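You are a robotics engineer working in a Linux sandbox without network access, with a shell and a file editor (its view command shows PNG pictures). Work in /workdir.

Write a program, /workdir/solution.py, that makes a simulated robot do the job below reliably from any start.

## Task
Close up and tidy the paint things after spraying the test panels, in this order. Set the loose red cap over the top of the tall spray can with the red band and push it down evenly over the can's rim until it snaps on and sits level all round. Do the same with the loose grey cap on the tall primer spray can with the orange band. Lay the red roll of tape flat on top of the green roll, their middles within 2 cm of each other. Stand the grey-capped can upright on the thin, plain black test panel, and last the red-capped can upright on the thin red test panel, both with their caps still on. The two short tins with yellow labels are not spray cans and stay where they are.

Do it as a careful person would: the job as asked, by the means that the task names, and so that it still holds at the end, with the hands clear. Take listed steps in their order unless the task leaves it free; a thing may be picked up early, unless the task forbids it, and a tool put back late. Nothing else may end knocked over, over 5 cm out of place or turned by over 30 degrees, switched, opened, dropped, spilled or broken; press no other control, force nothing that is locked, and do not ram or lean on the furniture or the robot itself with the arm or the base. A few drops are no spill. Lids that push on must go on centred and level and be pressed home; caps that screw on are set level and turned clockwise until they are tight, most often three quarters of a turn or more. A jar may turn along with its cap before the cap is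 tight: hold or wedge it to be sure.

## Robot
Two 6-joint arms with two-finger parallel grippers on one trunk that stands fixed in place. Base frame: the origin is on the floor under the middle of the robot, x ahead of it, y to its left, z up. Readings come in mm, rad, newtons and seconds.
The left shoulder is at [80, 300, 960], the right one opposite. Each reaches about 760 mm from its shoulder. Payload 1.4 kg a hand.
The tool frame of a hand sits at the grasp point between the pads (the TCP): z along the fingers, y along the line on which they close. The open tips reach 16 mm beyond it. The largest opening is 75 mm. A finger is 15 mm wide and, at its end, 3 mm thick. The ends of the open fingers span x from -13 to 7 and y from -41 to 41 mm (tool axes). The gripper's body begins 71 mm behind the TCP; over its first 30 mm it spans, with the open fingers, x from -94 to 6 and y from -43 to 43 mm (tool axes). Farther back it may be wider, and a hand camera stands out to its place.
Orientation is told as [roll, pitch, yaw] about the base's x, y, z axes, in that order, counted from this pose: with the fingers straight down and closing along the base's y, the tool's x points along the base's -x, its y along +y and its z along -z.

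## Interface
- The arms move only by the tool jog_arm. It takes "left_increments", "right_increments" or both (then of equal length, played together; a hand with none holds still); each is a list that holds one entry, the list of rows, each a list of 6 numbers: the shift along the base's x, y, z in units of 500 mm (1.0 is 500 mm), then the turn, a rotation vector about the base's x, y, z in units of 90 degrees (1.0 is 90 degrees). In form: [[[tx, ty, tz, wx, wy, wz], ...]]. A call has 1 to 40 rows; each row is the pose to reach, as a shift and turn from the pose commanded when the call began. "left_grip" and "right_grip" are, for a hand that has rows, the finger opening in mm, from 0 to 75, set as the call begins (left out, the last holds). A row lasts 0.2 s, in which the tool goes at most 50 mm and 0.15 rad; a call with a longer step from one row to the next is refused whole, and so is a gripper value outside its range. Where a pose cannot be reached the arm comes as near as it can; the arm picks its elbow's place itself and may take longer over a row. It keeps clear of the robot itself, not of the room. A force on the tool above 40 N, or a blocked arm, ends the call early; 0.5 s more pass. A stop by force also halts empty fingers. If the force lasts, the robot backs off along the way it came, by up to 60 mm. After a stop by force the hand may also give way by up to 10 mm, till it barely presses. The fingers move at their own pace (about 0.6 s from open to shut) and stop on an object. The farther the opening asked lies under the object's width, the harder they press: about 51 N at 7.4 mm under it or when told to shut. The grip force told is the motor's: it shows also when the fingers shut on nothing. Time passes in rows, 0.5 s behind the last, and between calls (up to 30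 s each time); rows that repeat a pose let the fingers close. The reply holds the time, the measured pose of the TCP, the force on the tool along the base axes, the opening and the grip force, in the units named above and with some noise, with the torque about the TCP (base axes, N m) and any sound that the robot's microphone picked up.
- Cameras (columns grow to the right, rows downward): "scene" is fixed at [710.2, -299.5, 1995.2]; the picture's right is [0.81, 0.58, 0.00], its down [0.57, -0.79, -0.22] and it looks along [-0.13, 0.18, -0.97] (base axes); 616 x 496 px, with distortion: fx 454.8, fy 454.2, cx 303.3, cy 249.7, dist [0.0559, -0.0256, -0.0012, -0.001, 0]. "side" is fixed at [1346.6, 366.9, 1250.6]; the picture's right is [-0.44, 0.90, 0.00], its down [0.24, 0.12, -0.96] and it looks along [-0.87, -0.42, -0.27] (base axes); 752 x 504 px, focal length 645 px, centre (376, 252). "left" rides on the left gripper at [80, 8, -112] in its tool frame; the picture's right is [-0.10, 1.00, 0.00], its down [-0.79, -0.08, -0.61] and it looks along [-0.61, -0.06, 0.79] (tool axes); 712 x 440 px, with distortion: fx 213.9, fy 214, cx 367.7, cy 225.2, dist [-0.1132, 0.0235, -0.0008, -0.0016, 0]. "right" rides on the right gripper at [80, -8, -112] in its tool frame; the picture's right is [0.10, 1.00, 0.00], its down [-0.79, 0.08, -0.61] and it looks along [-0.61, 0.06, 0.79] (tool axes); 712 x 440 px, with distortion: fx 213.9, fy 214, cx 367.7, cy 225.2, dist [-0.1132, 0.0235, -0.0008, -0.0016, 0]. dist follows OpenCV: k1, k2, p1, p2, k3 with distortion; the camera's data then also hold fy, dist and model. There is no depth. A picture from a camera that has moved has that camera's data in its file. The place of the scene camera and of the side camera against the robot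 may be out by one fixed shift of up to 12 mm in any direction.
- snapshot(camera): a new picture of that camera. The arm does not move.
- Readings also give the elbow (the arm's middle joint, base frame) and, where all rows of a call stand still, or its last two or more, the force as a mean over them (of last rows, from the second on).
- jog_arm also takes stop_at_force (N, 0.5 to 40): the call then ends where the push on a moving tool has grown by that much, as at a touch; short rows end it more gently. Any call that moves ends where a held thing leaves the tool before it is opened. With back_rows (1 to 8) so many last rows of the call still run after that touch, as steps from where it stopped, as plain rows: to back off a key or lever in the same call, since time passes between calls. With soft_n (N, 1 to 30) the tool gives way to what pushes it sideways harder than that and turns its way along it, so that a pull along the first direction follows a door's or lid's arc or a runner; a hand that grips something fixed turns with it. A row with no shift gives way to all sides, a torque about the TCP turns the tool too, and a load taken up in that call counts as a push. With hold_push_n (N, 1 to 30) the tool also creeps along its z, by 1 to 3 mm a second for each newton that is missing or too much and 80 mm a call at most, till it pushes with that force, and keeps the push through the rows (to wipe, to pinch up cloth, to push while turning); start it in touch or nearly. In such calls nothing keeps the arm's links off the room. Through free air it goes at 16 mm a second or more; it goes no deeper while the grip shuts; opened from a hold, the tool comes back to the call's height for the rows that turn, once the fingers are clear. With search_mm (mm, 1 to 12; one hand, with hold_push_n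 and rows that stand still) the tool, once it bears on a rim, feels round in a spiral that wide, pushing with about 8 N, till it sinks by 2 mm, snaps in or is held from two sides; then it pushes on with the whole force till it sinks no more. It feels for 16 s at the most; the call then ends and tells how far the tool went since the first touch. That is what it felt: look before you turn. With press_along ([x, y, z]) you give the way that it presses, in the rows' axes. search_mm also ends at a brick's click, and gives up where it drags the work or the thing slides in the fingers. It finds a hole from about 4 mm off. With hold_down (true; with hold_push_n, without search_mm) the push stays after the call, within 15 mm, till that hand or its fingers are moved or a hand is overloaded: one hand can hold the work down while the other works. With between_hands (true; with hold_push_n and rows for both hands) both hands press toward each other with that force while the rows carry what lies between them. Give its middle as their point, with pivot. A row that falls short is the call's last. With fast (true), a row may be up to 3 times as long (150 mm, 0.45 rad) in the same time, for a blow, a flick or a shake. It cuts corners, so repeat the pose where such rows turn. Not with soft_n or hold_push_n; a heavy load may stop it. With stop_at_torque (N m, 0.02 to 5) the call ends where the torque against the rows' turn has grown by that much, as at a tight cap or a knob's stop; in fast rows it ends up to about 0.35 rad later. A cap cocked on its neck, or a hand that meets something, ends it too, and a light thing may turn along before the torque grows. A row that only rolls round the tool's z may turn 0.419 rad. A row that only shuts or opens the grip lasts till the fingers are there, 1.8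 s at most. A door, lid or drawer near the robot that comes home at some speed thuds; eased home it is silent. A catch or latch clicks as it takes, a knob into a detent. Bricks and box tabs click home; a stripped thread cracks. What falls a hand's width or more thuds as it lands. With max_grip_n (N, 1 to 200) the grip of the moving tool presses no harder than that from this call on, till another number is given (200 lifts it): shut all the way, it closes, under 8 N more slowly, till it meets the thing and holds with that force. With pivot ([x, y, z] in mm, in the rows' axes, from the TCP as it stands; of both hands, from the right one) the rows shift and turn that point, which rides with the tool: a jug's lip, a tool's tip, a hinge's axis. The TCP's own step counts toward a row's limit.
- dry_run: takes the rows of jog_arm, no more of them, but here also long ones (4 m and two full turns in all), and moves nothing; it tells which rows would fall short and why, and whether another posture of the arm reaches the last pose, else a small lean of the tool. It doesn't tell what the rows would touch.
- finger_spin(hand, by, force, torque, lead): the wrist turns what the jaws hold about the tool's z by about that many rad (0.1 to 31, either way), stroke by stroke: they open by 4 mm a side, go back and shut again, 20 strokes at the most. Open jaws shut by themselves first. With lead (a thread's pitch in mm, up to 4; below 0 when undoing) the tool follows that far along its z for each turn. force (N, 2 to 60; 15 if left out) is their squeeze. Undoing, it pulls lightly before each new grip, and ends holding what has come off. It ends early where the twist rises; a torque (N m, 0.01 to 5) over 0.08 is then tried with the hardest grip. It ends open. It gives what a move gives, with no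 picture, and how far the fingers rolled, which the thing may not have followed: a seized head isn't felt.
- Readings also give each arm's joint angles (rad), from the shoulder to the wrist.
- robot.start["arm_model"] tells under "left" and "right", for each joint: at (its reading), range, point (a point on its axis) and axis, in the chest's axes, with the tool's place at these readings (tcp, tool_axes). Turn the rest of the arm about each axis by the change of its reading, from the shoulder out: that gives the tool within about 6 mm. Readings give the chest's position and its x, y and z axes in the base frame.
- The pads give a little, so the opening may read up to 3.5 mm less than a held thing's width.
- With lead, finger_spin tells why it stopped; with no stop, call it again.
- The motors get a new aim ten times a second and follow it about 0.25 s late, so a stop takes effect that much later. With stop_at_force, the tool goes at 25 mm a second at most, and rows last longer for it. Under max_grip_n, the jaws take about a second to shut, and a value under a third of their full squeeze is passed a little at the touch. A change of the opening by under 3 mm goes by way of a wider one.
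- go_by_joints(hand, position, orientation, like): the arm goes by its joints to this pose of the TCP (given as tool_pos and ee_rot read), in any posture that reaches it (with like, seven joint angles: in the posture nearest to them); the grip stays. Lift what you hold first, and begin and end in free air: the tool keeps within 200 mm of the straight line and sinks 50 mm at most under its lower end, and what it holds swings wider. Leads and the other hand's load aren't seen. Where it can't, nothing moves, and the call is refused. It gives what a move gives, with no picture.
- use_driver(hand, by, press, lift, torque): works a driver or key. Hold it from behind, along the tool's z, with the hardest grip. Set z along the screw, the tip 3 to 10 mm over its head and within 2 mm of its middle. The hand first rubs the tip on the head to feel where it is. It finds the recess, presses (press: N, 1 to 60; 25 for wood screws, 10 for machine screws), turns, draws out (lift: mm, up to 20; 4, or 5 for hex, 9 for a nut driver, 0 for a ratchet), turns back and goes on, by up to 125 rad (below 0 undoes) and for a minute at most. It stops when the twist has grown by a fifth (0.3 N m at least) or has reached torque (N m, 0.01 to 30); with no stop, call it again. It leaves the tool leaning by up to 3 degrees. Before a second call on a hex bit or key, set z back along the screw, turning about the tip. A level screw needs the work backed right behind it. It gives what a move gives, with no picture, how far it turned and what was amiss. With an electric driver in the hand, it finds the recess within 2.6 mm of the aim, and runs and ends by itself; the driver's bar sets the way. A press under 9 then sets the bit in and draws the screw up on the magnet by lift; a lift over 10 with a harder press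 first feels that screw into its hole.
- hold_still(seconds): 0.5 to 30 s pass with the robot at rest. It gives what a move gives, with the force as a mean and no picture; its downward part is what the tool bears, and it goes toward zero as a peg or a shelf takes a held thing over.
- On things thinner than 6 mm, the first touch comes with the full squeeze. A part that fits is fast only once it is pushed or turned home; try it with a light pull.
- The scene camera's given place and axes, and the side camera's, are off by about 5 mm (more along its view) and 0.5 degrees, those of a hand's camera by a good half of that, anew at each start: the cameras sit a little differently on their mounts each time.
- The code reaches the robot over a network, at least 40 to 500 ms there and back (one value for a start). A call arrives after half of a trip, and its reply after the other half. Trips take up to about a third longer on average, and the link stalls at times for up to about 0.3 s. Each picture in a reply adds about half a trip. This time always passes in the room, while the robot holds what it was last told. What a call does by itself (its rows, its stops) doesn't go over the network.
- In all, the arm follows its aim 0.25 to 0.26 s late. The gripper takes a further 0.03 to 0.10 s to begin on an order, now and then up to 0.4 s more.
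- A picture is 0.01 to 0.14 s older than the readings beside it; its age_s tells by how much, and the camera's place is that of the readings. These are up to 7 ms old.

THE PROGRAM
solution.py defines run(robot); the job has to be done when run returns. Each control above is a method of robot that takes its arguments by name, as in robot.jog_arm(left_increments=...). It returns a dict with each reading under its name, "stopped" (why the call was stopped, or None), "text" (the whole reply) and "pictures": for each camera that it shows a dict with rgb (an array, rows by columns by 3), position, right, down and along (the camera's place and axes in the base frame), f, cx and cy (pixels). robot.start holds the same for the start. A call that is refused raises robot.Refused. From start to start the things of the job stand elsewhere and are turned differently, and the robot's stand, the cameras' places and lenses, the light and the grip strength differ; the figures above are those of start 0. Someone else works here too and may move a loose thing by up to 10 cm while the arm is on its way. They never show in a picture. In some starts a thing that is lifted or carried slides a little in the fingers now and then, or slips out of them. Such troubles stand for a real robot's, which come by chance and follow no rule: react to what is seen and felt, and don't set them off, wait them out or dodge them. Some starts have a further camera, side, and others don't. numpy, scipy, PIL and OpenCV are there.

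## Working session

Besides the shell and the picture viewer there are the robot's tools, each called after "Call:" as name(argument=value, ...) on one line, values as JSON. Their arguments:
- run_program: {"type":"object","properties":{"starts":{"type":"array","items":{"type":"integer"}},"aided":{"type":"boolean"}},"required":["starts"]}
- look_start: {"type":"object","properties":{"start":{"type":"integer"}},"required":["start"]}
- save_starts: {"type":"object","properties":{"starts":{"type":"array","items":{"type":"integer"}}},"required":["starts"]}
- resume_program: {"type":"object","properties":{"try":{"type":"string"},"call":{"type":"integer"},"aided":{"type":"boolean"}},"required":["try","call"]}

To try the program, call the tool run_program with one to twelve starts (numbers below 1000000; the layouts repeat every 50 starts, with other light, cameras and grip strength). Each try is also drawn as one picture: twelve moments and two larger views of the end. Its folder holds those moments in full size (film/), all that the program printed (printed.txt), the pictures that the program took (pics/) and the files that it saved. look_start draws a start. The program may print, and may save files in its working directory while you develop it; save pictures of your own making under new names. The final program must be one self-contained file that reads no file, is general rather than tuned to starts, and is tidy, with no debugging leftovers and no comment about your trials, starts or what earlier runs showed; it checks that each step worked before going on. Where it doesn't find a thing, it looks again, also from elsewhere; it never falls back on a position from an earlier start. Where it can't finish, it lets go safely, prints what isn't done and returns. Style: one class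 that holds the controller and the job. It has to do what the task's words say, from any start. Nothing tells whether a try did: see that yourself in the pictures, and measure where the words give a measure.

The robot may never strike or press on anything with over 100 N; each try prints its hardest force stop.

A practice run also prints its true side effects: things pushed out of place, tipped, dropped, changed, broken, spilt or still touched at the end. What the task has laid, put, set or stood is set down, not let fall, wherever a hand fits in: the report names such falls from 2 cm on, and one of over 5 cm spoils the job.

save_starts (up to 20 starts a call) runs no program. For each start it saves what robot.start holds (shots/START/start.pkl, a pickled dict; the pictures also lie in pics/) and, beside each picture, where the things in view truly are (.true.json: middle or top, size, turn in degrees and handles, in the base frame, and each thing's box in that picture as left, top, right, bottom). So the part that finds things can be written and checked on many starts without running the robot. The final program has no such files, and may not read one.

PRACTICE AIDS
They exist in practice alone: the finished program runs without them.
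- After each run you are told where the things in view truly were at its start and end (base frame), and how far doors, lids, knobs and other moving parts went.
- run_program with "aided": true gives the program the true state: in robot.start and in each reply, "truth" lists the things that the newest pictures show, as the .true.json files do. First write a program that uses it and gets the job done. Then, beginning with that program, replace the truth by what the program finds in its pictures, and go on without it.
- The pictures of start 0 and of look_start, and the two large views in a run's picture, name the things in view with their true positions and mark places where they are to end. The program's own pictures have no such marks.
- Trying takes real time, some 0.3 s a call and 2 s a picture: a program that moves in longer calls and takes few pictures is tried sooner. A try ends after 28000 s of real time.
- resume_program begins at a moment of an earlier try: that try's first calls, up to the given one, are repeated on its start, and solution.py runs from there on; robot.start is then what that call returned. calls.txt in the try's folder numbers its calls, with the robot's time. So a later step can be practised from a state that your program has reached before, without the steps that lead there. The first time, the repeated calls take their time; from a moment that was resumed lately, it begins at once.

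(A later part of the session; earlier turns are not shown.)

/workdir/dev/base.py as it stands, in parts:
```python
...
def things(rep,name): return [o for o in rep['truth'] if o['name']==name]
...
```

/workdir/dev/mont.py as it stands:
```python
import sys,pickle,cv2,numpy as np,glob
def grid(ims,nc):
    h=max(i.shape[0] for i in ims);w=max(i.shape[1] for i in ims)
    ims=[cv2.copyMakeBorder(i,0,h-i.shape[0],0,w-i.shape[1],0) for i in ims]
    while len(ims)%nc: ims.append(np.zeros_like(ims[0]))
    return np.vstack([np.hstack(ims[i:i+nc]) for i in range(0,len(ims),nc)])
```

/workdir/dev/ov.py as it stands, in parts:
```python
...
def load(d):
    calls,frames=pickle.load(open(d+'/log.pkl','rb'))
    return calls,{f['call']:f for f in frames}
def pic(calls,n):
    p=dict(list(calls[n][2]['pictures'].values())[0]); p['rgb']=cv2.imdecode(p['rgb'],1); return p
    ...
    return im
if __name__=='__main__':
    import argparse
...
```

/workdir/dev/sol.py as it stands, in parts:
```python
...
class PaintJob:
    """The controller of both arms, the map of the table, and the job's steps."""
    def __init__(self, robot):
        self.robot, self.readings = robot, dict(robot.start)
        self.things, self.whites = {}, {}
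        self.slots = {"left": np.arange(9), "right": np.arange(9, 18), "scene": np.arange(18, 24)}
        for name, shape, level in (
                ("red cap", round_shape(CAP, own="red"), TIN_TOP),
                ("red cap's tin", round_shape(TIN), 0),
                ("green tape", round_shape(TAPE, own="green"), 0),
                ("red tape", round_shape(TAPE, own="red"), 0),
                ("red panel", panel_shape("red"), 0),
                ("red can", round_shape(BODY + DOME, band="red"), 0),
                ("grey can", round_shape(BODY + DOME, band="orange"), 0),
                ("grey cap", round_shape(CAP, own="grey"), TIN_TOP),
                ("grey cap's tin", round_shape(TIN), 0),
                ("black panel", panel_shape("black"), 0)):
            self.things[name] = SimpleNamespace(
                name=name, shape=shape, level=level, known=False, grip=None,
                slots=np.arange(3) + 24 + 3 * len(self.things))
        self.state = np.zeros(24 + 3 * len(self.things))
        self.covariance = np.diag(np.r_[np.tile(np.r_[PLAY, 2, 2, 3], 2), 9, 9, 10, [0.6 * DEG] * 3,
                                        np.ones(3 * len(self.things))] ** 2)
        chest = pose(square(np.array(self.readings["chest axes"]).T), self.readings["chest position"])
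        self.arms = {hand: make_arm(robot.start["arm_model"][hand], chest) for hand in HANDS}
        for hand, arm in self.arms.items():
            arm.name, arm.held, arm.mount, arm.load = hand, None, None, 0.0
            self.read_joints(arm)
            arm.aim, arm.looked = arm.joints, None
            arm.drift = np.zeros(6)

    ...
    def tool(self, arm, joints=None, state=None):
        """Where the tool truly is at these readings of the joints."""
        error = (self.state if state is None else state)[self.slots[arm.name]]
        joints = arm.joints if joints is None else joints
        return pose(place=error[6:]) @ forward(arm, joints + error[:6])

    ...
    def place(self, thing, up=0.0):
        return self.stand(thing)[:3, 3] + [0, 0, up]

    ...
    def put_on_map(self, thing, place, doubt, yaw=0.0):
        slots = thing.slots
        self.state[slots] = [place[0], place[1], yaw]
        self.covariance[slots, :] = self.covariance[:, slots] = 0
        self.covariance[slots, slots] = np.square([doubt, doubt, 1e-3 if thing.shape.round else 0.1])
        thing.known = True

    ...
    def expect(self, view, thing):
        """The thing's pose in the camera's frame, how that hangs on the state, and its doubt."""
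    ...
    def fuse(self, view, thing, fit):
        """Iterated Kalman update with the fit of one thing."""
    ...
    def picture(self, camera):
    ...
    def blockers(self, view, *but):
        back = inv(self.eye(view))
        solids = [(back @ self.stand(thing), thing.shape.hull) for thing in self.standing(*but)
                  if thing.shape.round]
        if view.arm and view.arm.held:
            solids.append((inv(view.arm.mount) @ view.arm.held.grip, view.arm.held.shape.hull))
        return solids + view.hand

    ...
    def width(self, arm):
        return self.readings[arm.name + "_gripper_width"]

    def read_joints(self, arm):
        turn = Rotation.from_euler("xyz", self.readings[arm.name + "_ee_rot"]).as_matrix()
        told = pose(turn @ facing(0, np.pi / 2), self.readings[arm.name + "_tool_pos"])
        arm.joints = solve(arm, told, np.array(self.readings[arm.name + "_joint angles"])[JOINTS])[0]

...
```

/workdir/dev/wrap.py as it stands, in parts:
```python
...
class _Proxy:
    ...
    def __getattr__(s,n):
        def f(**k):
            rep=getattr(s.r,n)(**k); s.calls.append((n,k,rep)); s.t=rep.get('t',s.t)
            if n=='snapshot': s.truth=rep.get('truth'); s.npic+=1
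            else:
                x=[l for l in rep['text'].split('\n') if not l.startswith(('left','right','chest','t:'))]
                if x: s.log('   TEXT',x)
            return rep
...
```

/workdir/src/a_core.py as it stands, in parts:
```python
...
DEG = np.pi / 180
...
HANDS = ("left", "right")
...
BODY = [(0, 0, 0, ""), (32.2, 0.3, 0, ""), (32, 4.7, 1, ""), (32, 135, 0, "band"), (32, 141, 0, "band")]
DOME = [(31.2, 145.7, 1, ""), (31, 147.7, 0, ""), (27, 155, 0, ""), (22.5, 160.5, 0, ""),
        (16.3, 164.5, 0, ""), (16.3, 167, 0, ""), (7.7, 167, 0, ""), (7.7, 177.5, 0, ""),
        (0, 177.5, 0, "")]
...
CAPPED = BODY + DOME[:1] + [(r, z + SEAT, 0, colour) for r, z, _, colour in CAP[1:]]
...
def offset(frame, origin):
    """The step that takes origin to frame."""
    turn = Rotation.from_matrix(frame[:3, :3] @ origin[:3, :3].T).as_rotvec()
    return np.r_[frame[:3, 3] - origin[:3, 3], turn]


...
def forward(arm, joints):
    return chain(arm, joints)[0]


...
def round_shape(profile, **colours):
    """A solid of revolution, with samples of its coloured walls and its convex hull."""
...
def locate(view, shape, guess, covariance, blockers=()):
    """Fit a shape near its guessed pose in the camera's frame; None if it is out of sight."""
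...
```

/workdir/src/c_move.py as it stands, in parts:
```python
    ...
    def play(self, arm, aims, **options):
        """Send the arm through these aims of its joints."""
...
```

Call:
run_program(starts=[0,1,3,4,5,6,7,8], aided=true)

```text
start 0: the program ran to its end; ended at 268 s after 169 calls; force stops 0; side effects: none; picture: runs/012_start0/film.png
truly, at the start (base frame, mm): spray can middle [714.0, 69.0, 939.0], turned 106.0 degrees; spray can middle [597.0, -19.0, 939.0], turned -171.0 degrees; insulating tape middle [533.0, -380.0, 859.0], turned 70.0 degrees; insulating tape middle [543.0, -201.0, 859.0], turned -98.0 degrees; paint test panel middle [653.0, -497.0, 852.0], turned -28.0 degrees; paint test panel middle [668.0, 305.0, 852.0], turned 6.0 degrees; small wax polish tin middle [670.0, -220.0, 886.0], turned -90.0 degrees; small wax polish tin middle [670.0, 200.0, 886.0], turned -90.0 degrees; lid middle [670.0, -220.0, 948.0], turned -90.0 degrees; lid middle [670.0, 200.0, 948.0], turned -90.0 degrees; calibration tile middle [770.0, 390.0, 854.0], turned -88.0 degrees; read button middle [785.0, 492.0, 919.0], slid to -0.0 (shut 0.0, open 3.0); gloss meter middle [785.0, 520.0, 883.0], turned -90.0 degrees
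truly, at the end (base frame, mm): spray can middle [673.0, 306.0, 944.0], turned 127.0 degrees; spray can middle [658.0, -499.0, 944.0], turned 142.0 degrees; insulating tape middle [543.0, -199.0, 878.0], turned 91.0 degrees; insulating tape middle [544.0, -202.0, 859.0], turned -98.0 degrees; paint test panel middle [653.0, -497.0, 852.0], turned -28.0 degrees; paint test panel middle [668.0, 305.0, 852.0], turned 6.0 degrees; lid middle [673.0, 306.0, 1028.0], turned -78.0 degrees; small wax polish tin middle [670.0, -220.0, 886.0], turned -90.0 degrees; small wax polish tin middle [670.0, 200.0, 886.0], turned -90.0 degrees; lid middle [658.0, -499.0, 1028.0], turned -117.0 degrees
truly, parts that move: read button slides from 0 (shut) to 3 (open) mm: -0 at the start, -0 to -0 on the way, -0 at the end; clear button slides from 0 (shut) to 3 (open) mm: -0 at the start, -0 to -0 on the way, -0 at the end; yellow backing plate turns from 0 (shut) to 360 (open) degrees: 0 at the start, 0 to 0 on the way, 0 at the end; emergency stop slides from 0 (shut) to 6 (open) mm: 0 at the start, 0 to 0 on the way, 0 at the end

start 1: the program ran to its end; ended at 242 s after 137 calls; force stops 0; side effects: none; picture: runs/012_start1/film.png
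truly, at the start (base frame, mm): spray can middle [645.0, 77.0, 939.0], turned 166.0 degrees; spray can middle [536.0, -41.0, 939.0], turned 149.0 degrees; insulating tape middle [606.0, -368.0, 859.0], turned -24.0 degrees; insulating tape middle [452.0, -180.0, 859.0], turned -180.0 degrees; paint test panel middle [657.0, -519.0, 852.0], turned 40.0 degrees; paint test panel middle [595.0, 325.0, 852.0], turned -85.0 degrees; small wax polish tin middle [620.0, -220.0, 886.0], turned -90.0 degrees; small wax polish tin middle [620.0, 200.0, 886.0], turned -90.0 degrees; lid middle [620.0, -220.0, 948.0], turned -90.0 degrees; lid middle [620.0, 200.0, 948.0], turned -90.0 degrees; calibration tile middle [720.0, 390.0, 854.0], turned -88.0 degrees; read button middle [735.0, 492.0, 919.0], slid to -0.0 (shut 0.0, open 3.0); gloss meter middle [735.0, 520.0, 883.0], turned -90.0 degrees; orange polishing pad middle [826.0, -346.0, 969.0], turned -90.0 degrees; yellow backing plate middle [826.0, -346.0, 985.0], turned to 0.0 degrees (shut 0.0, open 360.0)
truly, at the end (base frame, mm): spray can middle [596.0, 325.0, 944.0], turned -170.0 degrees; spray can middle [663.0, -522.0, 944.0], turned 101.0 degrees; insulating tape middle [606.0, -368.0, 859.0], turned -24.0 degrees; insulating tape middle [452.0, -180.0, 859.0], turned -180.0 degrees; paint test panel middle [657.0, -519.0, 852.0], turned 40.0 degrees; paint test panel middle [595.0, 325.0, 852.0], turned -85.0 degrees; lid middle [596.0, 325.0, 1028.0], turned -78.0 degrees; small wax polish tin middle [620.0, 200.0, 886.0], turned -90.0 degrees; small wax polish tin middle [620.0, -220.0, 886.0], turned -90.0 degrees; lid middle [663.0, -522.0, 1028.0], turned -118.0 degrees
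truly, parts that move: read button slides from 0 (shut) to 3 (open) mm: -0 at the start, -0 to -0 on the way, -0 at the end; yellow backing plate turns from 0 (shut) to 360 (open) degrees: 0 at the start, 0 to 0 on the way, 0 at the end; clear button slides from 0 (shut) to 3 (open) mm: -0 at the start, -0 to -0 on the way, -0 at the end; speed dial turns from 0 (shut) to 100 (open) degrees: 50 at the start, 50 to 50 on the way, 50 at the end; emergency stop slides from 0 (shut) to 6 (open) mm: 0 at the start, 0 to 0 on the way, 0 at the end; lamp test button slides from 0 (shut) to 3 (open) mm: -0 at the start, -0 to -0 on the way, -0 at the end
148 the red tape is not where it was
153 the red tape is not where it was
156 the red tape is not where it was

start 3: the program ran to its end; ended at 200 s after 99 calls; force stops 0; side effects: none; picture: runs/012_start3/film.png
truly, at the start (base frame, mm): spray can middle [541.0, 83.0, 939.0], turned -179.0 degrees; spray can middle [520.0, -32.0, 939.0], turned -118.0 degrees; insulating tape middle [470.0, -483.0, 859.0], turned 45.0 degrees; insulating tape middle [479.0, -354.0, 859.0], turned -51.0 degrees; paint test panel middle [605.0, -341.0, 852.0], turned -12.0 degrees; paint test panel middle [529.0, 462.0, 852.0], turned 6.0 degrees; small wax polish tin middle [570.0, -220.0, 886.0], turned -90.0 degrees; small wax polish tin middle [570.0, 200.0, 886.0], turned -90.0 degrees; lid middle [570.0, -220.0, 948.0], turned -90.0 degrees; lid middle [570.0, 200.0, 948.0], turned -90.0 degrees; calibration tile middle [670.0, 390.0, 854.0], turned -88.0 degrees; read button middle [685.0, 492.0, 919.0], slid to -0.0 (shut 0.0, open 3.0); gloss meter middle [685.0, 520.0, 883.0], turned -90.0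 degrees; orange polishing pad middle [776.0, -346.0, 969.0], turned -90.0 degrees; yellow backing plate middle [776.0, -346.0, 985.0], turned to 0.0 degrees (shut 0.0, open 360.0); rotary polisher middle [779.0, -339.0, 1076.0], turned -121.0 degrees
truly, at the end (base frame, mm): spray can middle [542.0, 83.0, 939.0], turned -179.0 degrees; spray can middle [482.0, -54.0, 939.0], turned -127.0 degrees; insulating tape middle [480.0, -353.0, 878.0], turned 64.0 degrees; insulating tape middle [479.0, -354.0, 859.0], turned -51.0 degrees; paint test panel middle [605.0, -341.0, 852.0], turned -12.0 degrees; paint test panel middle [529.0, 462.0, 852.0], turned 6.0 degrees; lid middle [482.0, -54.0, 1023.0], turned -79.0 degrees; lid middle [542.0, 83.0, 1023.0], turned -102.0 degrees; small wax polish tin middle [570.0, -220.0, 886.0], turned -90.0 degrees; small wax polish tin middle [570.0, 200.0, 886.0], turned -90.0 degrees; rotary polisher middle [779.0, -339.0, 1076.0], turned -121.0 degrees; battery pack middle [774.0, -345.0, 1172.0], turned -121.0 degrees; yellow backing plate middle [776.0, -346.0, 985.0], turned to 0.0 degrees (shut 0.0, open 360.0); orange polishing pad middle [776.0, -346.0, 969.0], turned -90.0 degrees; speed dial middle [814.0, -341.0, 1078.0], turned to 50.0 degrees (shut 0.0, open 100.0); calibration tile middle [670.0, 390.0, 854.0], turned -88.0 degrees
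truly, parts that move: read button slides from 0 (shut) to 3 (open) mm: -0 at the start, -0 to -0 on the way, -0 at the end; yellow backing plate turns from 0 (shut) to 360 (open) degrees: 0 at the start, 0 to 0 on the way, 0 at the end; clear button slides from 0 (shut) to 3 (open) mm: -0 at the start, -0 to -0 on the way, -0 at the end; speed dial turns from 0 (shut) to 100 (open) degrees: 50 at the start, 50 to 50 on the way, 50 at the end
200 the right arm was stopped: stopped in row 9 (right hand): the held thing left the tool; the commanded pose is now the measured one

start 4: the program ran to its end; ended at 328 s after 170 calls; force stops 0; side effects: none; picture: runs/012_start4/film.png
truly, at the start (base frame, mm): spray can middle [534.0, 54.0, 939.0], turned -62.0 degrees; spray can middle [643.0, -104.0, 939.0], turned 149.0 degrees; insulating tape middle [535.0, -386.0, 859.0], turned -171.0 degrees; insulating tape middle [465.0, -174.0, 859.0], turned 129.0 degrees; paint test panel middle [640.0, -389.0, 852.0], turned -172.0 degrees; paint test panel middle [562.0, 410.0, 852.0], turned -80.0 degrees; small wax polish tin middle [620.0, -220.0, 886.0], turned -90.0 degrees; small wax polish tin middle [620.0, 200.0, 886.0], turned -90.0 degrees; lid middle [620.0, -220.0, 948.0], turned -90.0 degrees; lid middle [620.0, 200.0, 948.0], turned -90.0 degrees; calibration tile middle [720.0, 390.0, 854.0], turned -88.0 degrees; read button middle [735.0, 492.0, 919.0], slid to -0.0 (shut 0.0, open 3.0); gloss meter middle [735.0, 520.0, 883.0], turned -90.0 degrees; orange polishing pad middle [826.0, -346.0, 969.0], turned -90.0 degrees; yellow backing plate middle [826.0, -346.0, 985.0], turned to 0.0 degrees (shut 0.0, open 360.0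)
truly, at the end (base frame, mm): spray can middle [563.0, 410.0, 944.0], turned -22.0 degrees; spray can middle [642.0, -387.0, 944.0], turned 146.0 degrees; insulating tape middle [467.0, -173.0, 878.0], turned -144.0 degrees; insulating tape middle [465.0, -174.0, 859.0], turned 129.0 degrees; paint test panel middle [640.0, -389.0, 852.0], turned -171.0 degrees; paint test panel middle [562.0, 410.0, 852.0], turned -80.0 degrees; lid middle [563.0, 410.0, 1028.0], turned -68.0 degrees; lid middle [642.0, -387.0, 1028.0], turned -84.0 degrees; small wax polish tin middle [620.0, 200.0, 886.0], turned -90.0 degrees; small wax polish tin middle [620.0, -220.0, 886.0], turned -90.0 degrees
truly, parts that move: read button slides from 0 (shut) to 3 (open) mm: -0 at the start, -0 to -0 on the way, -0 at the end; yellow backing plate turns from 0 (shut) to 360 (open) degrees: 0 at the start, 0 to 0 on the way, 0 at the end; clear button slides from 0 (shut) to 3 (open) mm: -0 at the start, -0 to -0 on the way, -0 at the end; speed dial turns from 0 (shut) to 100 (open) degrees: 50 at the start, 50 to 50 on the way, 50 at the end; emergency stop slides from 0 (shut) to 6 (open) mm: 0 at the start, 0 to 0 on the way, 0 at the end

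start 5: the program ran to its end; ended at 224 s after 146 calls; force stops 0; side effects: none; picture: runs/012_start5/film.png
truly, at the start (base frame, mm): spray can middle [646.0, 65.0, 939.0], turned -70.0 degrees; spray can middle [630.0, -98.0, 939.0], turned 118.0 degrees; insulating tape middle [462.0, -365.0, 859.0], turned -72.0 degrees; insulating tape middle [489.0, -179.0, 859.0], turned 142.0 degrees; paint test panel middle [627.0, -349.0, 852.0], turned 166.0 degrees; paint test panel middle [522.0, 343.0, 852.0], turned -177.0 degrees; small wax polish tin middle [620.0, -220.0, 886.0], turned -90.0 degrees; small wax polish tin middle [620.0, 200.0, 886.0], turned -90.0 degrees; lid middle [620.0, -220.0, 948.0], turned -90.0 degrees; lid middle [620.0, 200.0, 948.0], turned -90.0 degrees; calibration tile middle [720.0, 390.0, 854.0], turned -88.0 degrees; read button middle [735.0, 492.0, 919.0], slid to -0.0 (shut 0.0, open 3.0); gloss meter middle [735.0, 520.0, 883.0], turned -90.0 degrees; orange polishing pad middle [826.0, -346.0, 969.0], turned -90.0 degrees; yellow backing plate middle [826.0, -346.0, 985.0], turned to 0.0 degrees (shut 0.0, open 360.0)
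truly, at the end (base frame, mm): spray can middle [529.0, 343.0, 944.0], turned -40.0 degrees; spray can middle [633.0, -350.0, 944.0], turned 118.0 degrees; insulating tape middle [489.0, -179.0, 878.0], turned -47.0 degrees; insulating tape middle [489.0, -179.0, 859.0], turned 142.0 degrees; paint test panel middle [627.0, -349.0, 852.0], turned 166.0 degrees; paint test panel middle [522.0, 343.0, 852.0], turned -177.0 degrees; lid middle [529.0, 343.0, 1028.0], turned -73.0 degrees; lid middle [633.0, -350.0, 1028.0], turned -79.0 degrees; small wax polish tin middle [620.0, 200.0, 886.0], turned -90.0 degrees; small wax polish tin middle [620.0, -220.0, 886.0], turned -90.0 degrees
truly, parts that move: read button slides from 0 (shut) to 3 (open) mm: -0 at the start, -0 to -0 on the way, -0 at the end; yellow backing plate turns from 0 (shut) to 360 (open) degrees: 0 at the start, 0 to 0 on the way, 0 at the end; clear button slides from 0 (shut) to 3 (open) mm: -0 at the start, -0 to -0 on the way, -0 at the end; emergency stop slides from 0 (shut) to 6 (open) mm: 0 at the start, 0 to 0 on the way, 0 at the end; speed dial turns from 0 (shut) to 100 (open) degrees: 50 at the start, 50 to 50 on the way, 50 at the end; polisher switch slides from 0 (shut) to 10 (open) mm: -0 at the start, -0 to -0 on the way, -0 at the end

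start 6: the program ran to its end; ended at 266 s after 156 calls; force stops 0; side effects: none; picture: runs/012_start6/film.png
truly, at the start (base frame, mm): spray can middle [545.0, 118.0, 939.0], turned 49.0 degrees; spray can middle [561.0, 0.0, 939.0], turned -105.0 degrees; insulating tape middle [513.0, -372.0, 859.0], turned 118.0 degrees; insulating tape middle [521.0, -129.0, 859.0], turned -136.0 degrees; paint test panel middle [621.0, -321.0, 852.0], turned -93.0 degrees; paint test panel middle [535.0, 430.0, 852.0], turned 43.0 degrees; small wax polish tin middle [620.0, 250.0, 886.0], turned -90.0 degrees; lid middle [620.0, 250.0, 948.0], turned -90.0 degrees; small wax polish tin middle [620.0, -170.0, 886.0], turned -90.0 degrees; lid middle [620.0, -170.0, 948.0], turned -90.0 degrees; calibration tile middle [720.0, 440.0, 854.0], turned -88.0 degrees; read button middle [735.0, 542.0, 919.0], slid to -0.0 (shut 0.0, open 3.0); gloss meter middle [735.0, 570.0, 883.0], turned -90.0 degrees; orange polishing pad middle [826.0, -296.0, 969.0], turned -90.0 degrees; yellow backing plate middle [826.0, -296.0, 985.0], turned to 0.0 degrees (shut 0.0, open 360.0)
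truly, at the end (base frame, mm): spray can middle [542.0, 432.0, 944.0], turned 86.0 degrees; spray can middle [627.0, -324.0, 944.0], turned -138.0 degrees; insulating tape middle [522.0, -128.0, 878.0], turned 148.0 degrees; insulating tape middle [521.0, -129.0, 859.0], turned -136.0 degrees; paint test panel middle [621.0, -321.0, 852.0], turned -93.0 degrees; paint test panel middle [535.0, 430.0, 852.0], turned 43.0 degrees; lid middle [542.0, 432.0, 1028.0], turned -70.0 degrees; lid middle [627.0, -324.0, 1028.0], turned -104.0 degrees; small wax polish tin middle [620.0, 250.0, 886.0], turned -90.0 degrees; small wax polish tin middle [620.0, -170.0, 886.0], turned -90.0 degrees
truly, parts that move: read button slides from 0 (shut) to 3 (open) mm: -0 at the start, -0 to -0 on the way, -0 at the end; yellow backing plate turns from 0 (shut) to 360 (open) degrees: 0 at the start, 0 to 0 on the way, 0 at the end; clear button slides from 0 (shut) to 3 (open) mm: -0 at the start, -0 to -0 on the way, -0 at the end; lamp test button slides from 0 (shut) to 3 (open) mm: -0 at the start, -0 to -0 on the way, -0 at the end

start 7: the program ran to its end; ended at 11 s after 7 calls; force stops 0; side effects: none; picture: runs/012_start7/film.png
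truly, at the start (base frame, mm): spray can middle [690.0, 140.0, 939.0], turned 167.0 degrees; spray can middle [659.0, 7.0, 939.0], turned -179.0 degrees; insulating tape middle [591.0, -395.0, 859.0], turned 113.0 degrees; insulating tape middle [583.0, -253.0, 859.0], turned -101.0 degrees; paint test panel middle [705.0, -383.0, 852.0], turned -116.0 degrees; paint test panel middle [663.0, 400.0, 852.0], turned 60.0 degrees; small wax polish tin middle [670.0, 250.0, 886.0], turned -90.0 degrees; lid middle [670.0, 250.0, 948.0], turned -90.0 degrees; small wax polish tin middle [670.0, -170.0, 886.0], turned -90.0 degrees; lid middle [670.0, -170.0, 948.0], turned -90.0 degrees; calibration tile middle [770.0, 440.0, 854.0], turned -88.0 degrees
truly, at the end (base frame, mm): spray can middle [690.0, 140.0, 939.0], turned 167.0 degrees; spray can middle [659.0, 7.0, 939.0], turned -179.0 degrees; insulating tape middle [591.0, -395.0, 859.0], turned 113.0 degrees; insulating tape middle [583.0, -253.0, 859.0], turned -101.0 degrees; paint test panel middle [705.0, -383.0, 852.0], turned -116.0 degrees; paint test panel middle [663.0, 400.0, 852.0], turned 60.0 degrees; lid middle [670.0, 250.0, 948.0], turned -90.0 degrees; lid middle [670.0, -170.0, 948.0], turned -90.0 degrees; small wax polish tin middle [670.0, 250.0, 886.0], turned -90.0 degrees; small wax polish tin middle [670.0, -170.0, 886.0], turned -90.0 degrees
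9 not all found

start 8: the program ran to its end; ended at 233 s after 146 calls; force stops 0; side effects: none; picture: runs/012_start8/film.png
truly, at the start (base frame, mm): spray can middle [553.0, 120.0, 939.0], turned 43.0 degrees; spray can middle [538.0, -53.0, 939.0], turned 76.0 degrees; insulating tape middle [405.0, -405.0, 859.0], turned 37.0 degrees; insulating tape middle [448.0, -255.0, 859.0], turned -38.0 degrees; paint test panel middle [579.0, -459.0, 852.0], turned 116.0 degrees; paint test panel middle [502.0, 373.0, 852.0], turned 97.0 degrees; small wax polish tin middle [570.0, 250.0, 886.0], turned -90.0 degrees; lid middle [570.0, 250.0, 948.0], turned -90.0 degrees; small wax polish tin middle [570.0, -170.0, 886.0], turned -90.0 degrees; lid middle [570.0, -170.0, 948.0], turned -90.0 degrees; calibration tile middle [670.0, 440.0, 854.0], turned -88.0 degrees; read button middle [685.0, 542.0, 919.0], slid to -0.0 (shut 0.0, open 3.0); orange polishing pad middle [776.0, -296.0, 969.0], turned -90.0 degrees; yellow backing plate middle [776.0, -296.0, 985.0], turned to 0.0 degrees (shut 0.0, open 360.0); gloss meter middle [685.0, 570.0, 883.0], turned -90.0 degrees; rotary polisher middle [779.0, -289.0, 1076.0], turned -121.0 degrees
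truly, at the end (base frame, mm): spray can middle [507.0, 374.0, 944.0], turned 72.0 degrees; spray can middle [585.0, -462.0, 944.0], turned 31.0 degrees; insulating tape middle [448.0, -253.0, 878.0], turned 60.0 degrees; insulating tape middle [448.0, -255.0, 859.0], turned -38.0 degrees; paint test panel middle [579.0, -459.0, 852.0], turned 116.0 degrees; paint test panel middle [502.0, 373.0, 852.0], turned 97.0 degrees; lid middle [507.0, 374.0, 1028.0], turned -70.0 degrees; small wax polish tin middle [570.0, 250.0, 886.0], turned -90.0 degrees; lid middle [585.0, -462.0, 1028.0], turned -120.0 degrees; small wax polish tin middle [570.0, -170.0, 886.0], turned -90.0 degrees; rotary polisher middle [779.0, -289.0, 1076.0], turned -121.0 degrees; battery pack middle [774.0, -295.0, 1172.0], turned -121.0 degrees; calibration tile middle [670.0, 440.0, 854.0], turned -88.0 degrees; yellow backing plate middle [776.0, -296.0, 985.0], turned to 0.0 degrees (shut 0.0, open 360.0)
truly, parts that move: read button slides from 0 (shut) to 3 (open) mm: -0 at the start, -0 to -0 on the way, -0 at the end; yellow backing plate turns from 0 (shut) to 360 (open) degrees: 0 at the start, 0 to 0 on the way, 0 at the end; speed dial turns from 0 (shut) to 100 (open) degrees: 50 at the start, 50 to 50 on the way, 50 at the end; polisher switch slides from 0 (shut) to 10 (open) mm: -0 at the start, -0 to -0 on the way, -0 at the end; emergency stop slides from 0 (shut) to 6 (open) mm: 0 at the start, 0 to 0 on the way, 0 at the end
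```

```bash
cd /workdir && grep -E "SEARCH" runs/012_start7/log.txt | cut -c1-120; echo; awk '$2>=140 && $2<=157' runs/012_start1/log.txt | grep -E "red tape|PIC|SAY|SEARCH|PLAN" | cut -c1-150; echo; grep -E "SAY|SEARCH" runs/012_start3/log.txt | tail -n +9 | cut -c1-150;  tail -22 runs/012_start3/log.txt | grep -E "grey can|PIC|move|JAWS|TEXT" | cut -c1-190; for s in 0 4 5 6 8; do grep -E "SEARCH|SAY" runs/012_start$s/log.txt | tail -n +9| cut -c1-150; done
```

```text
  7     9 SEARCH red cap True 1.70 [653.4 255.8 922. ] [-16.6   5.8]
  7     9 SEARCH green tape True 0.77 [ 572.5 -245.1  850. ] [-10.5   7.9]
  7     9 SEARCH red tape True 1.28 [ 584.7 -386.3  850. ] [-6.3  8.7]
  7     9 SEARCH red panel True 1.50 [646.8 405.8 850. ] [-16.2   5.8]
  7     9 SEARCH red can False 0.15 [  0.   0. 850.] None
  7     9 SEARCH grey can True 0.65 [649.6  13.5 850. ] [-9.4  6.5]
  7     9 SEARCH grey cap True 0.95 [ 658. -162.  922.] [-12.   8.]
  7     9 SEARCH black panel True 0.91 [ 699.8 -374.5  850. ] [-5.2  8.5]
  7     9 SEARCH red can False 0.15 [  0.   0. 850.] None

 74   146 PIC right tool [ 576.9 -361.3  974.1] pitch 64.8 dq [ 0.2 -1.   0.7 -2.9 -1.3  1.2] w 75.1
 74   146      red tape       ok e0.90 c0.98 s1.4 h1.0 err [7.2 2.9] 
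 76   148 PIC right tool [ 600.6 -363.7  928.2] pitch 65.0 dq [ 0.2 -1.5  0.6 -3.8 -1.1  1.3] w 75.1
 76   148      red tape       -- e0.29 c0.59 s2.4 h1.0 err [6.9 3. ] 
 76   148 SEARCH red tape True 0.29 [ 627.4 -365.   850. ] [21.4  3. ]
 76   148 SAY the red tape is not where it was
 76   148 PLAN red tape right aside 0 [25. 25. 57.]
 79   153 PIC right tool [ 587.2 -359.8  964.4] pitch 56.6 dq [ 0.2 -1.2  0.7 -3.4 -1.1  1.3] w 75.1
 79   153      red tape       -- e0.21 c0.58 s3.3 h1.0 err [21.4  3. ] 
 79   153 SEARCH red tape True 0.19 [ 635.2 -360.9  850. ] [29.2  7.1]
 79   153 SAY the red tape is not where it was
 79   153 PLAN red tape right aside 0 [25. 25. 57.]
 82   157 PIC right tool [ 597.4 -357.5  969.5] pitch 58.1 dq [ 0.3 -0.6  1.3 -0.3 -1.2  1.3] w 75.1
 82   157      red tape       -- e0.02 c0.23 s0.4 h1.0 err [29.2  7.1] 
 82   157 SEARCH red tape True 0.49 [ 609.9 -366.   850. ] [3.9 2. ]
 82   157 SAY the red tape is not where it was
 82   157 PLAN grey can right aside 0 [25. 25. 18.]

 99   200 SAY the right arm was stopped: stopped in row 9 (right hand): the held thing left the tool; the commanded pose is now the measured one
 91   185      grey can       ok e0.63 c0.94 s1.0 h0.9 err [ 7.  -0.8] 
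 92   188   move r 1 [493.5 -51.  944. ] miss [ 0.7 -0.5  0.4] [-0.  -0.  -0.1] trim [ 0.9  4.4 -6.3 -6.4 -0.3 -2.7]
 93   188 PIC right tool [493.9 -51.3 944.4] pitch 17.9 dq [-0.7 -0.8  1.  -3.8 -3.1 -2.1] w 75.2
 93   188      grey can       ok e0.62 c0.94 s1.0 h0.7 err [ 5.5 -0.7] 
 94   191   move r 1 [522.9 -33.6 944. ] miss [1.  0.7 0.5] [ 0.1 -0.4 -0.2] trim [-1.2  1.1 -7.6  6.7 -4.7 -3.9]
 95   193 JAWS 0 65.1 [523.9 -33.  944.6]
 96   193 PIC right tool [523.9 -32.9 944.7] pitch 17.4 dq [-0.6 -0.6  1.  -4.  -3.  -2.2] w 65.1
 96   193      HELD grey can e0.67 c0.50 s0.5 h0.5 grip [4.1 0.  3.2] [-54.8  -0.2 -16.9] tilt [0.3 0.1] err (array([5.5, 0. , 0.8]), 0) load 0.00
 97   196   move r 1 [524.  -33.2 974.3] miss [ -2.1  -1.  -10.5] [-0.8  1.5  0.1] trim [ -0.3 -10.9 -11.   -7.6  -1.2  -4.7]
 98   196 PIC right tool [521.8 -33.8 963.5] pitch 19.2 dq [-0.6 -0.5  1.  -3.9 -2.9 -2.1] w 65.1
 98   196      HELD grey can e0.65 c0.50 s0.5 h0.5 grip [ 3.8 -0.   3.1] [-54.9  -0.3 -16.6] tilt [2.2 0.9] err (array([ 5.2, -0. ,  1.9]), 2) load 4.17
 99   200    TEXT ['stopped in row 9 (right hand): the held thing left the tool; the commanded pose is now the measured one']
  7     9 SEARCH red can True 0.24 [707.1  70.5 850. ] [-6.9  1.5]
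```

View /workdir/runs/012_start3/film.png

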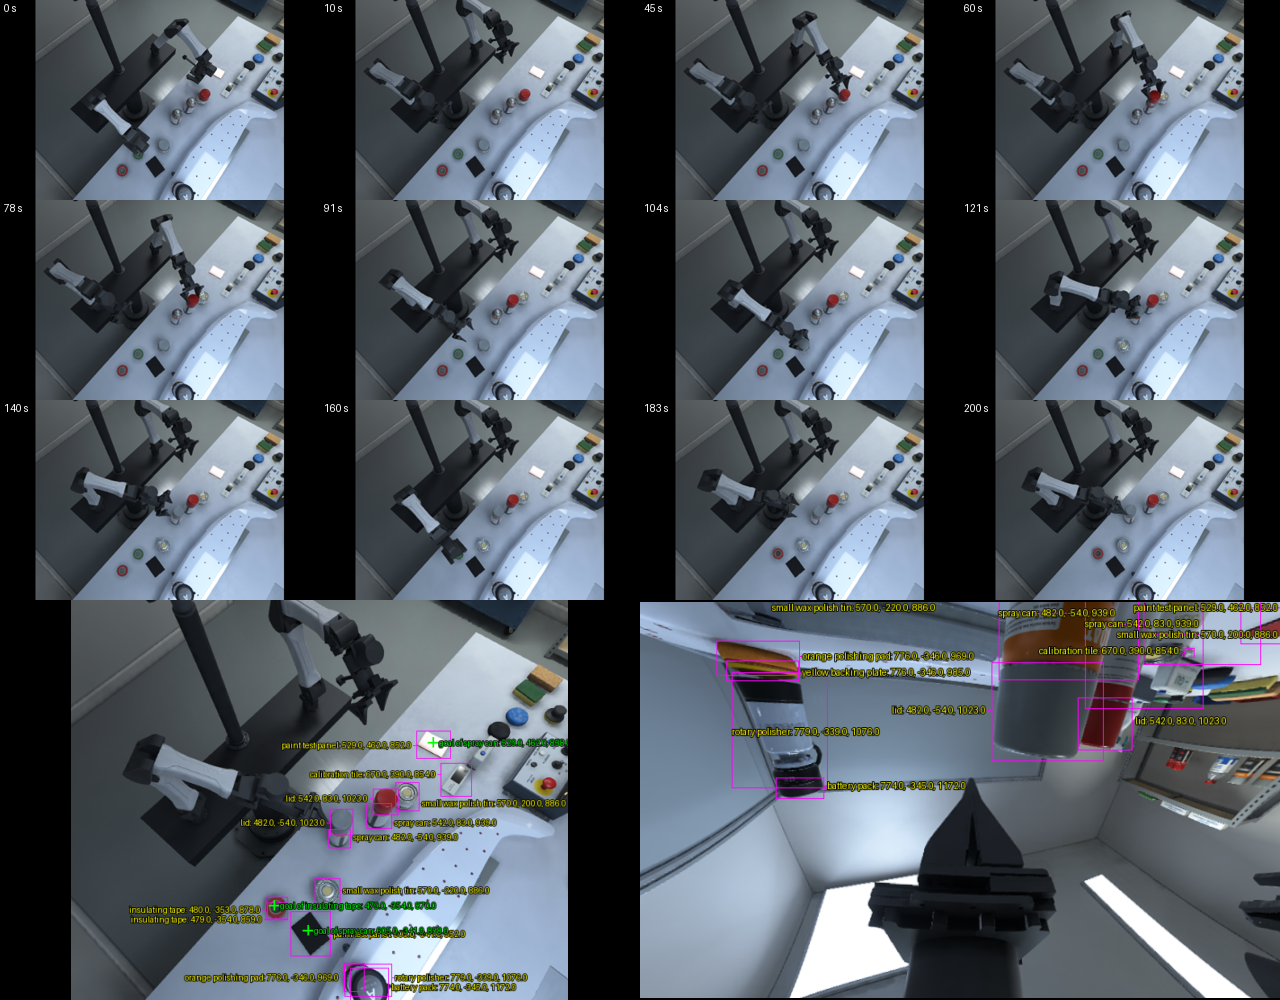

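```bash
cd /workdir && python - <<'EOF'
import sys; sys.path.insert(0,'dev')
from ov import *; from sol import *
np.set_printoptions(precision=1,suppress=True,linewidth=200)
calls,fr=load('runs/012_start3')
n,k,r=calls[99]; print(np.array(k['right_increments'][0])[:11,:3]*500); print(r['text']); print(calls[97][2]['right_tool_pos'])
EOF
python dev/ov.py runs/012_start1 a 74 76 79 82 --crop 200,0,540,300 --z 1.1 --c 4; python dev/ov.py runs/012_start7 b 5 6 7 --z 1.05 --c 2; python -c "
import cv2,numpy as np,sys; sys.path.insert(0,'dev'); from mont import grid
a=cv2.imread('view/a.png');b=cv2.imread('view/b.png'); w=max(a.shape[1],b.shape[1]); cv2.imwrite('view/a.png',np.vstack([cv2.copyMakeBorder(i,0,0,0,w-i.shape[1],0) for i in (a,b)]))"
```

```text
[[ -13.4   -7.9    8.2]
 [ -30.   -17.6   29.3]
 [ -46.7  -27.3   50.3]
 [ -57.9  -33.8   64.4]
 [ -55.3  -48.1   67.2]
 [ -54.3  -64.2   66.9]
 [ -53.1  -83.1   66.5]
 [ -51.7 -105.4   65.9]
 [ -50.5 -130.7   64.8]
 [ -49.9 -157.7   62.4]
 [ -49.1 -184.5   60.9]]
t: 200.2
left_tool_pos: [345.5, 262.3, 1098.8]
left_ee_rot: [-0.035, -0.89, -0.105]
left_wrist_force: [0.3, 0.1, 0.0]
left_wrist_torque: [-0.02, 0.02, 0.01]
left_gripper_width: 75.3
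left_grip_force: 0.0
left_joint angles: [0.113, -0.497, 0.0, 1.934, 0.813, 1.543, 0.005]
left_elbow: [-46.3, 313.3, 1192.4]
right_tool_pos: [487.5, -105.8, 1067.2]
right_ee_rot: [0.122, -1.319, 0.157]
right_wrist_force: [-2.6, -0.6, -1.5]
right_wrist_torque: [0.01, -0.02, -0.04]
right_gripper_width: 0.2
right_grip_force: 39.0
right_joint angles: [0.489, -0.065, 0.0, 2.089, -0.199, 1.768, 0.082]
right_elbow: [61.2, -299.4, 1223.0]
right joints allow a turn about the tool's z of: [1.92, -2.094]
chest position: [0.2, -0.2, 960.0]
chest axes: [[1.0, 0.0, 0.0], [0.0, 1.0, -0.0001], [0.0, 0.0001, 1.0]]
stopped in row 9 (right hand): the held thing left the tool; the commanded pose is now the measured one
[526.6, -35.1, 950.4]
```

View /workdir/view/a.png

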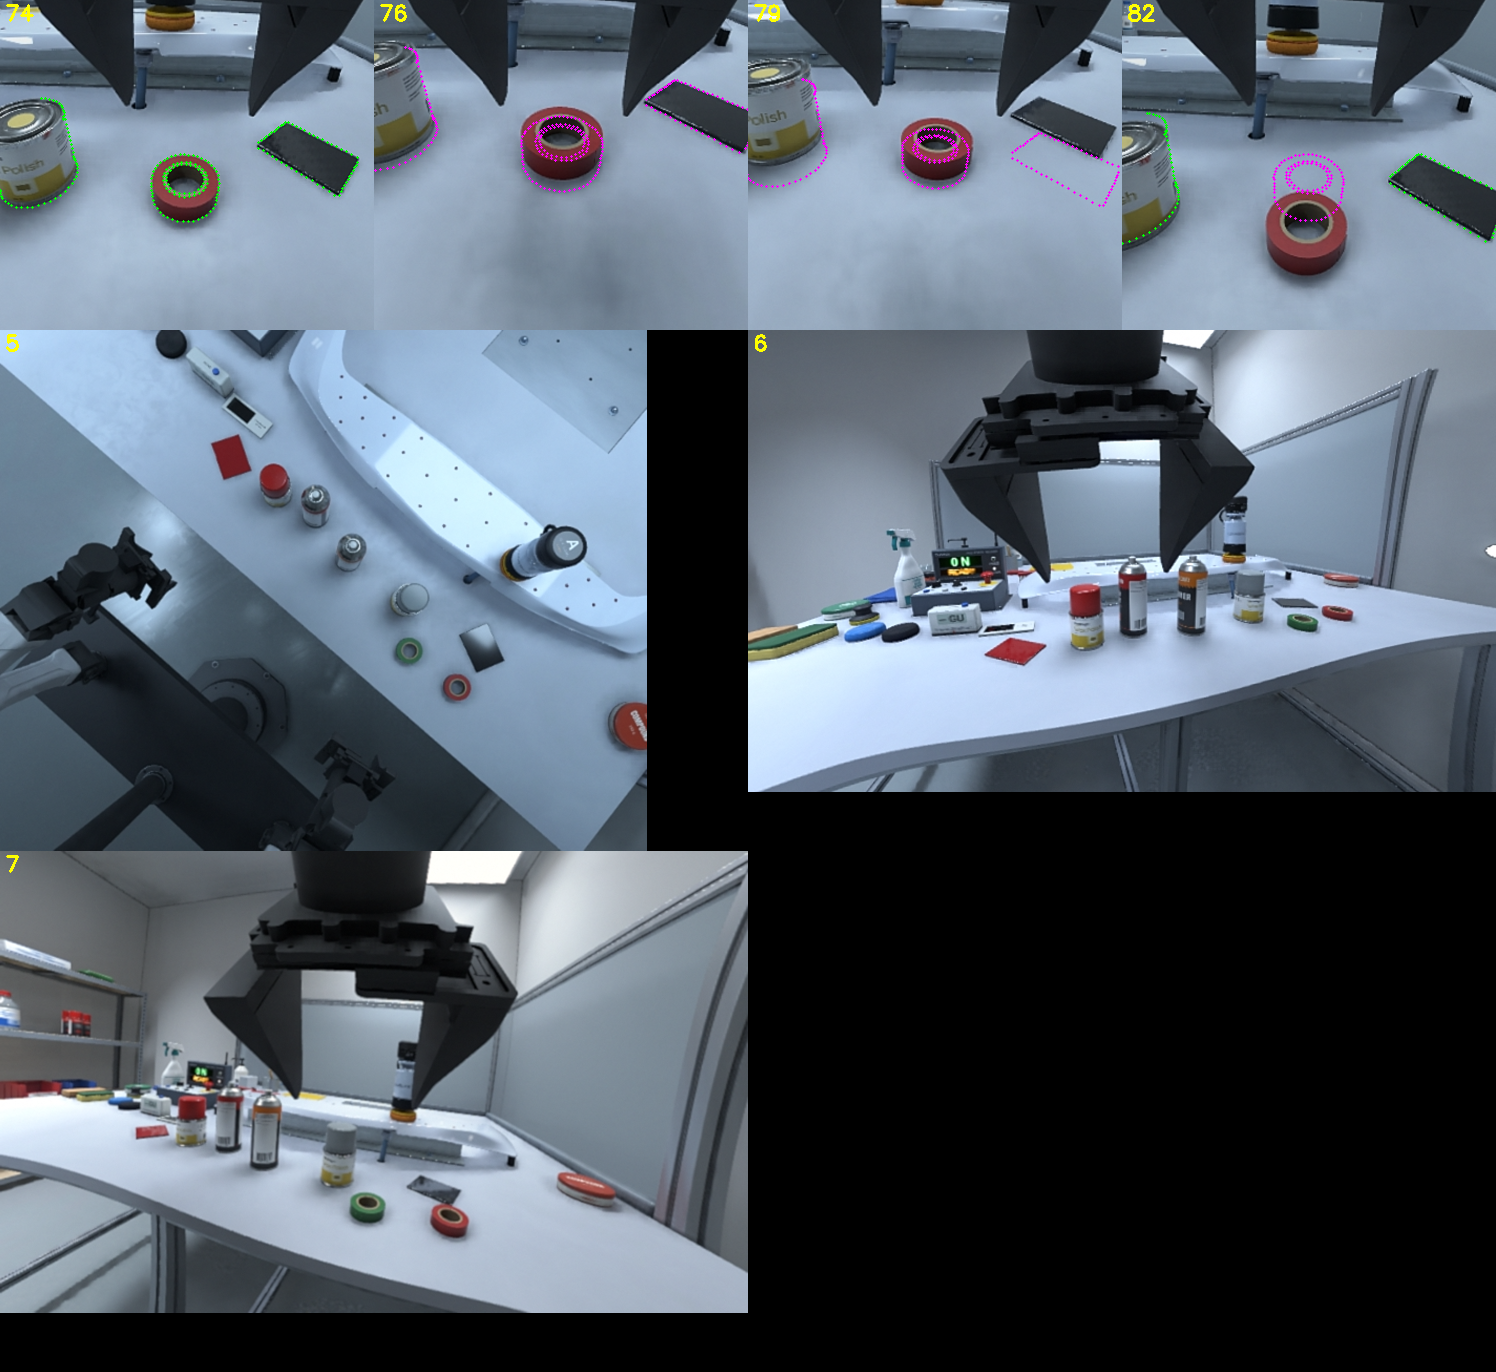

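```bash
cd /workdir && cat > dev/play.py <<'EOF'
"""independent estimate of joint errors per hand picture, using truth"""
import sys,glob; sys.path.insert(0,'dev')
from ov import *; from sol import *
np.set_printoptions(precision=1,suppress=True,linewidth=200)
cv2.setNumThreads(0)
class Fk:
    def snapshot(s,camera): return {'pictures':{camera:s.p}}
def job(d):
    calls,frames=load(d); fk=Fk(); fk.start=calls[0][2]; j=PaintJob(fk); out=[]
    P0=j.covariance.copy(); last={}
    for n,(name,k,r) in enumerate(calls):
        if name!='snapshot':
            j.readings.update(r)
            for a in j.arms.values(): j.read_joints(a)
            continue
        cam=k['camera']
        if cam=='scene': continue
        fk.p=pic(calls,n); v=j.picture(cam); arm=j.arms[cam]; T=r['truth']
        j.covariance=P0.copy(); j.covariance[v.slots[6:],v.slots[6:]]=1e-4; j.state[v.slots]=last.get(cam,np.zeros(9))
        j.covariance[v.slots[:6],v.slots[:6]]=(np.array([.7,1,1,2.5,1.5,1.5])*DEG)**2
        th=[]; tool=j.tool(arm)[:3,3]
        by=lambda nm:sorted([o for o in T if o['name']==nm],key=lambda o:-o['centre'][1])
        for t in j.things.values(): t.known=False
        for o in by('small wax polish tin'): t=j.things["red cap's tin" if o['centre'][1]>0 else "grey cap's tin"]; j.put_on_map(t,o['centre'],.3); th.append(t)
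        for o in by('paint test panel'): t=j.things["red panel" if o['centre'][1]>0 else "black panel"]; j.put_on_map(t,o['centre'],.3,o['yaw']*DEG); j.covariance[t.slots[2],t.slots[2]]=1e-4; th.append(t)
        for o,nm in zip([o for o in by('insulating tape') if abs(o['centre'][2]-859)<1],('green tape','red tape')): t=j.things[nm]; t.shape.paint=[]; j.put_on_map(t,o['centre'],.3); th.append(t)
        for o,nm in zip([o for o in by('spray can') if abs(o['centre'][2]-939)<1],('red can','grey can')):
            t=j.things[nm]; capped=any(norm(np.subtract(l['centre'],o['centre'])-[0,0,84])<4 for l in by('lid')); t.shape=round_shape(CAPPED if capped else BODY+DOME,band='red',own='red'); t.shape.paint=[]; j.put_on_map(t,o['centre'],.3); th.append(t)
        th.sort(key=lambda t:norm(j.place(t)-tool)+200*('can' in t.name)); good=0
        for t in th[:5]:
            fr,_,doubt=j.expect(v,t); fit=locate(v,t.shape,fr,doubt,j.blockers(v,t))
            if fit and fit.edges>.5 and fit.share>.4 and fit.surprise<4: j.fuse(v,t,fit); good+=1
        if good>=1:
            last[cam]=j.state[v.slots].copy(); sd=np.sqrt(np.diag(j.covariance))[v.slots[:6]]/DEG
            e=offset(j.tool(arm),forward(arm,arm.joints)); tl=forward(arm,arm.joints)
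            out.append((n,cam,good,arm.joints.copy(),j.state[v.slots[:6]]/DEG,sd,e,-np.arcsin(j.tool(arm)[2,2])/DEG,j.width(arm),e[3:]@tl[:3,1]/DEG))
    pickle.dump(out,open(d+'/play.pkl','wb')); return d,out
if __name__=='__main__':
    from multiprocessing import Pool
    for d,out in Pool(2).imap(job,sys.argv[1:]):
        for h in HANDS: print(d[-8:],h[0],' '.join('%d:p%.0f%s=%.1f'%(o[0],o[7],'H'*(o[8]<70),o[9]) for o in out if o[1]==h and o[2]>=2))
EOF
time OMP_NUM_THREADS=1 python dev/play.py runs/012_start{0,1,3,4,5,6,8}
```

```text
2_start0 l 6:p41=-0.6 10:p16=-0.3 12:p15=-0.1 15:p15=0.1 18:p14H=-0.1 20:p15H=0.3 136:p18=-0.1 138:p18=-0.3 143:p18=-0.0 147:p18=0.1 151:p18H=-0.1 166:p19=0.7
2_start0 r 7:p45=3.2 64:p24H=3.3 66:p24H=3.5 71:p25H=3.7 74:p24H=4.1 76:p25H=4.1 79:p25=4.4 82:p64=3.6 85:p65=3.7 88:p65=3.8 92:p65H=4.0 94:p66H=4.0 96:p65H=3.9 98:p65H=3.8 101:p65H=3.8 111:p18=3.7 113:p18=4.0 116:p18H=4.0 118:p21H=4.7
2_start1 l 6:p42=0.2 10:p25=0.4 12:p25=0.5 14:p25=1.1 19:p25H=0.8 110:p19=0.8 112:p17=0.7 115:p18=0.8 118:p18H=0.7 134:p17=0.8
2_start1 r 7:p39=-3.1 44:p26=-2.9 46:p25=-2.9 48:p24=-3.2 55:p23H=-3.5 57:p25H=-3.1 66:p24H=-2.9 68:p25H=-1.9 74:p65=-3.4 76:p69=-0.9 79:p63=2.1 82:p55=-2.5 85:p17=-3.7 87:p19=-3.3 89:p18=-3.0 92:p18H=-2.9 94:p20H=-2.8 106:p17=-3.1
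2_start3 l 6:p44=1.5 10:p25=1.7 12:p25=1.9 14:p24=1.4 19:p25H=1.8 21:p25H=2.1 23:p25H=2.1 25:p25H=2.3 28:p24H=2.4 30:p24H=2.3 33:p25=2.3
2_start3 r 7:p38=-3.5 39:p25=-3.3 41:p25=-3.2 44:p25H=-3.0 46:p25H=-3.2 48:p24H=-2.6 50:p24H=-3.1 52:p25H=-3.4 57:p26H=-3.5 62:p26=-3.7 65:p65=-4.0 67:p65=-3.9 69:p64=-4.0 72:p65H=-4.0 74:p66H=-3.9 76:p65H=-4.3 78:p64H=-4.2 91:p18=-4.2 93:p18=-3.6 98:p20H=-2.8
2_start4 l 6:p45=2.4 10:p25=2.3 22:p25=2.7 25:p25H=2.9 29:p25H=3.2 31:p25H=3.1 36:p24H=2.9 38:p24H=3.1 41:p25=3.2 139:p19=4.5 141:p19=3.9 144:p16H=0.8 146:p18H=1.5 167:p16=2.0
2_start4 r 7:p39=-3.2 45:p27=-2.7 47:p24=-3.0 50:p24=-3.1 52:p25=-3.1 55:p25H=-3.2 57:p25H=-3.0 76:p65=-3.4 78:p65=-3.3 80:p65=-3.3 83:p65H=-2.8 87:p64H=-3.8 90:p64H=-3.6 106:p18=-2.8 110:p18=-2.5 117:p19H=-2.2 121:p17H=-4.2 133:p19=-2.5
2_start5 l 6:p44=2.1 10:p26=2.3 12:p25=2.4 19:p25H=2.8 21:p26H=2.9 28:p28H=3.1 30:p28H=3.1 35:p28H=3.2 37:p28H=3.2 40:p28=3.3 130:p18H=2.7 143:p19=3.9
2_start5 r 7:p40=-2.0 44:p27=-1.3 46:p25=-1.3 48:p24=-1.6 53:p25H=-1.4 55:p26H=-1.5 77:p65=-2.2 79:p64=-2.0 81:p65=-2.0 84:p65H=-2.1 86:p66H=-2.0 88:p65H=-2.0 90:p65H=-1.9 92:p65H=-1.5 96:p67=-1.3
2_start6 l 6:p41=-1.2 10:p26=-1.0 15:p25=-1.1 20:p25H=-1.1 22:p26H=-1.0 24:p24H=-1.4 26:p25H=-1.1 29:p25H=-1.2 31:p25H=-1.2 34:p24H=-1.1 36:p24H=-1.1 39:p24=-1.3 125:p18=-1.8 127:p18=-1.5 129:p19=0.0 132:p18=-0.6 135:p18H=-1.1 153:p18=-1.4
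2_start6 r 7:p44=2.0 43:p25=2.2 45:p25=2.3 52:p25H=2.5 70:p65=2.2 72:p65=2.3 75:p65=2.4 78:p65H=2.5 80:p66H=2.7 82:p65H=2.5 89:p66H=3.0 92:p66H=3.2 111:p16H=1.7 121:p16=2.3
2_start8 l 6:p38=-3.8 10:p26=-3.0 12:p26=-3.1 14:p25=-3.6 17:p25H=-3.3 19:p25H=-3.6 21:p24H=-4.1 27:p25H=-3.9 30:p24H=-3.6 32:p24H=-3.6 35:p25=-3.8 122:p19=-4.2 124:p19=-3.6 126:p18=-3.6 129:p18H=-3.9
2_start8 r 7:p42=0.3 51:p26H=0.5 53:p26H=1.1 55:p26H=1.0 64:p23H=0.9 66:p23H=0.9 69:p23=0.9 72:p65=0.4 74:p65=0.3 76:p65=0.3 79:p65H=0.3 81:p66H=0.4 83:p65H=0.2 85:p65H=0.4 87:p65H=0.4 94:p17=-0.1 96:p18=0.2 99:p18=0.5 102:p18H=0.3 104:p21H=1.0
real	1m24.973s
user	2m29.263s
sys	0m0.836s
```

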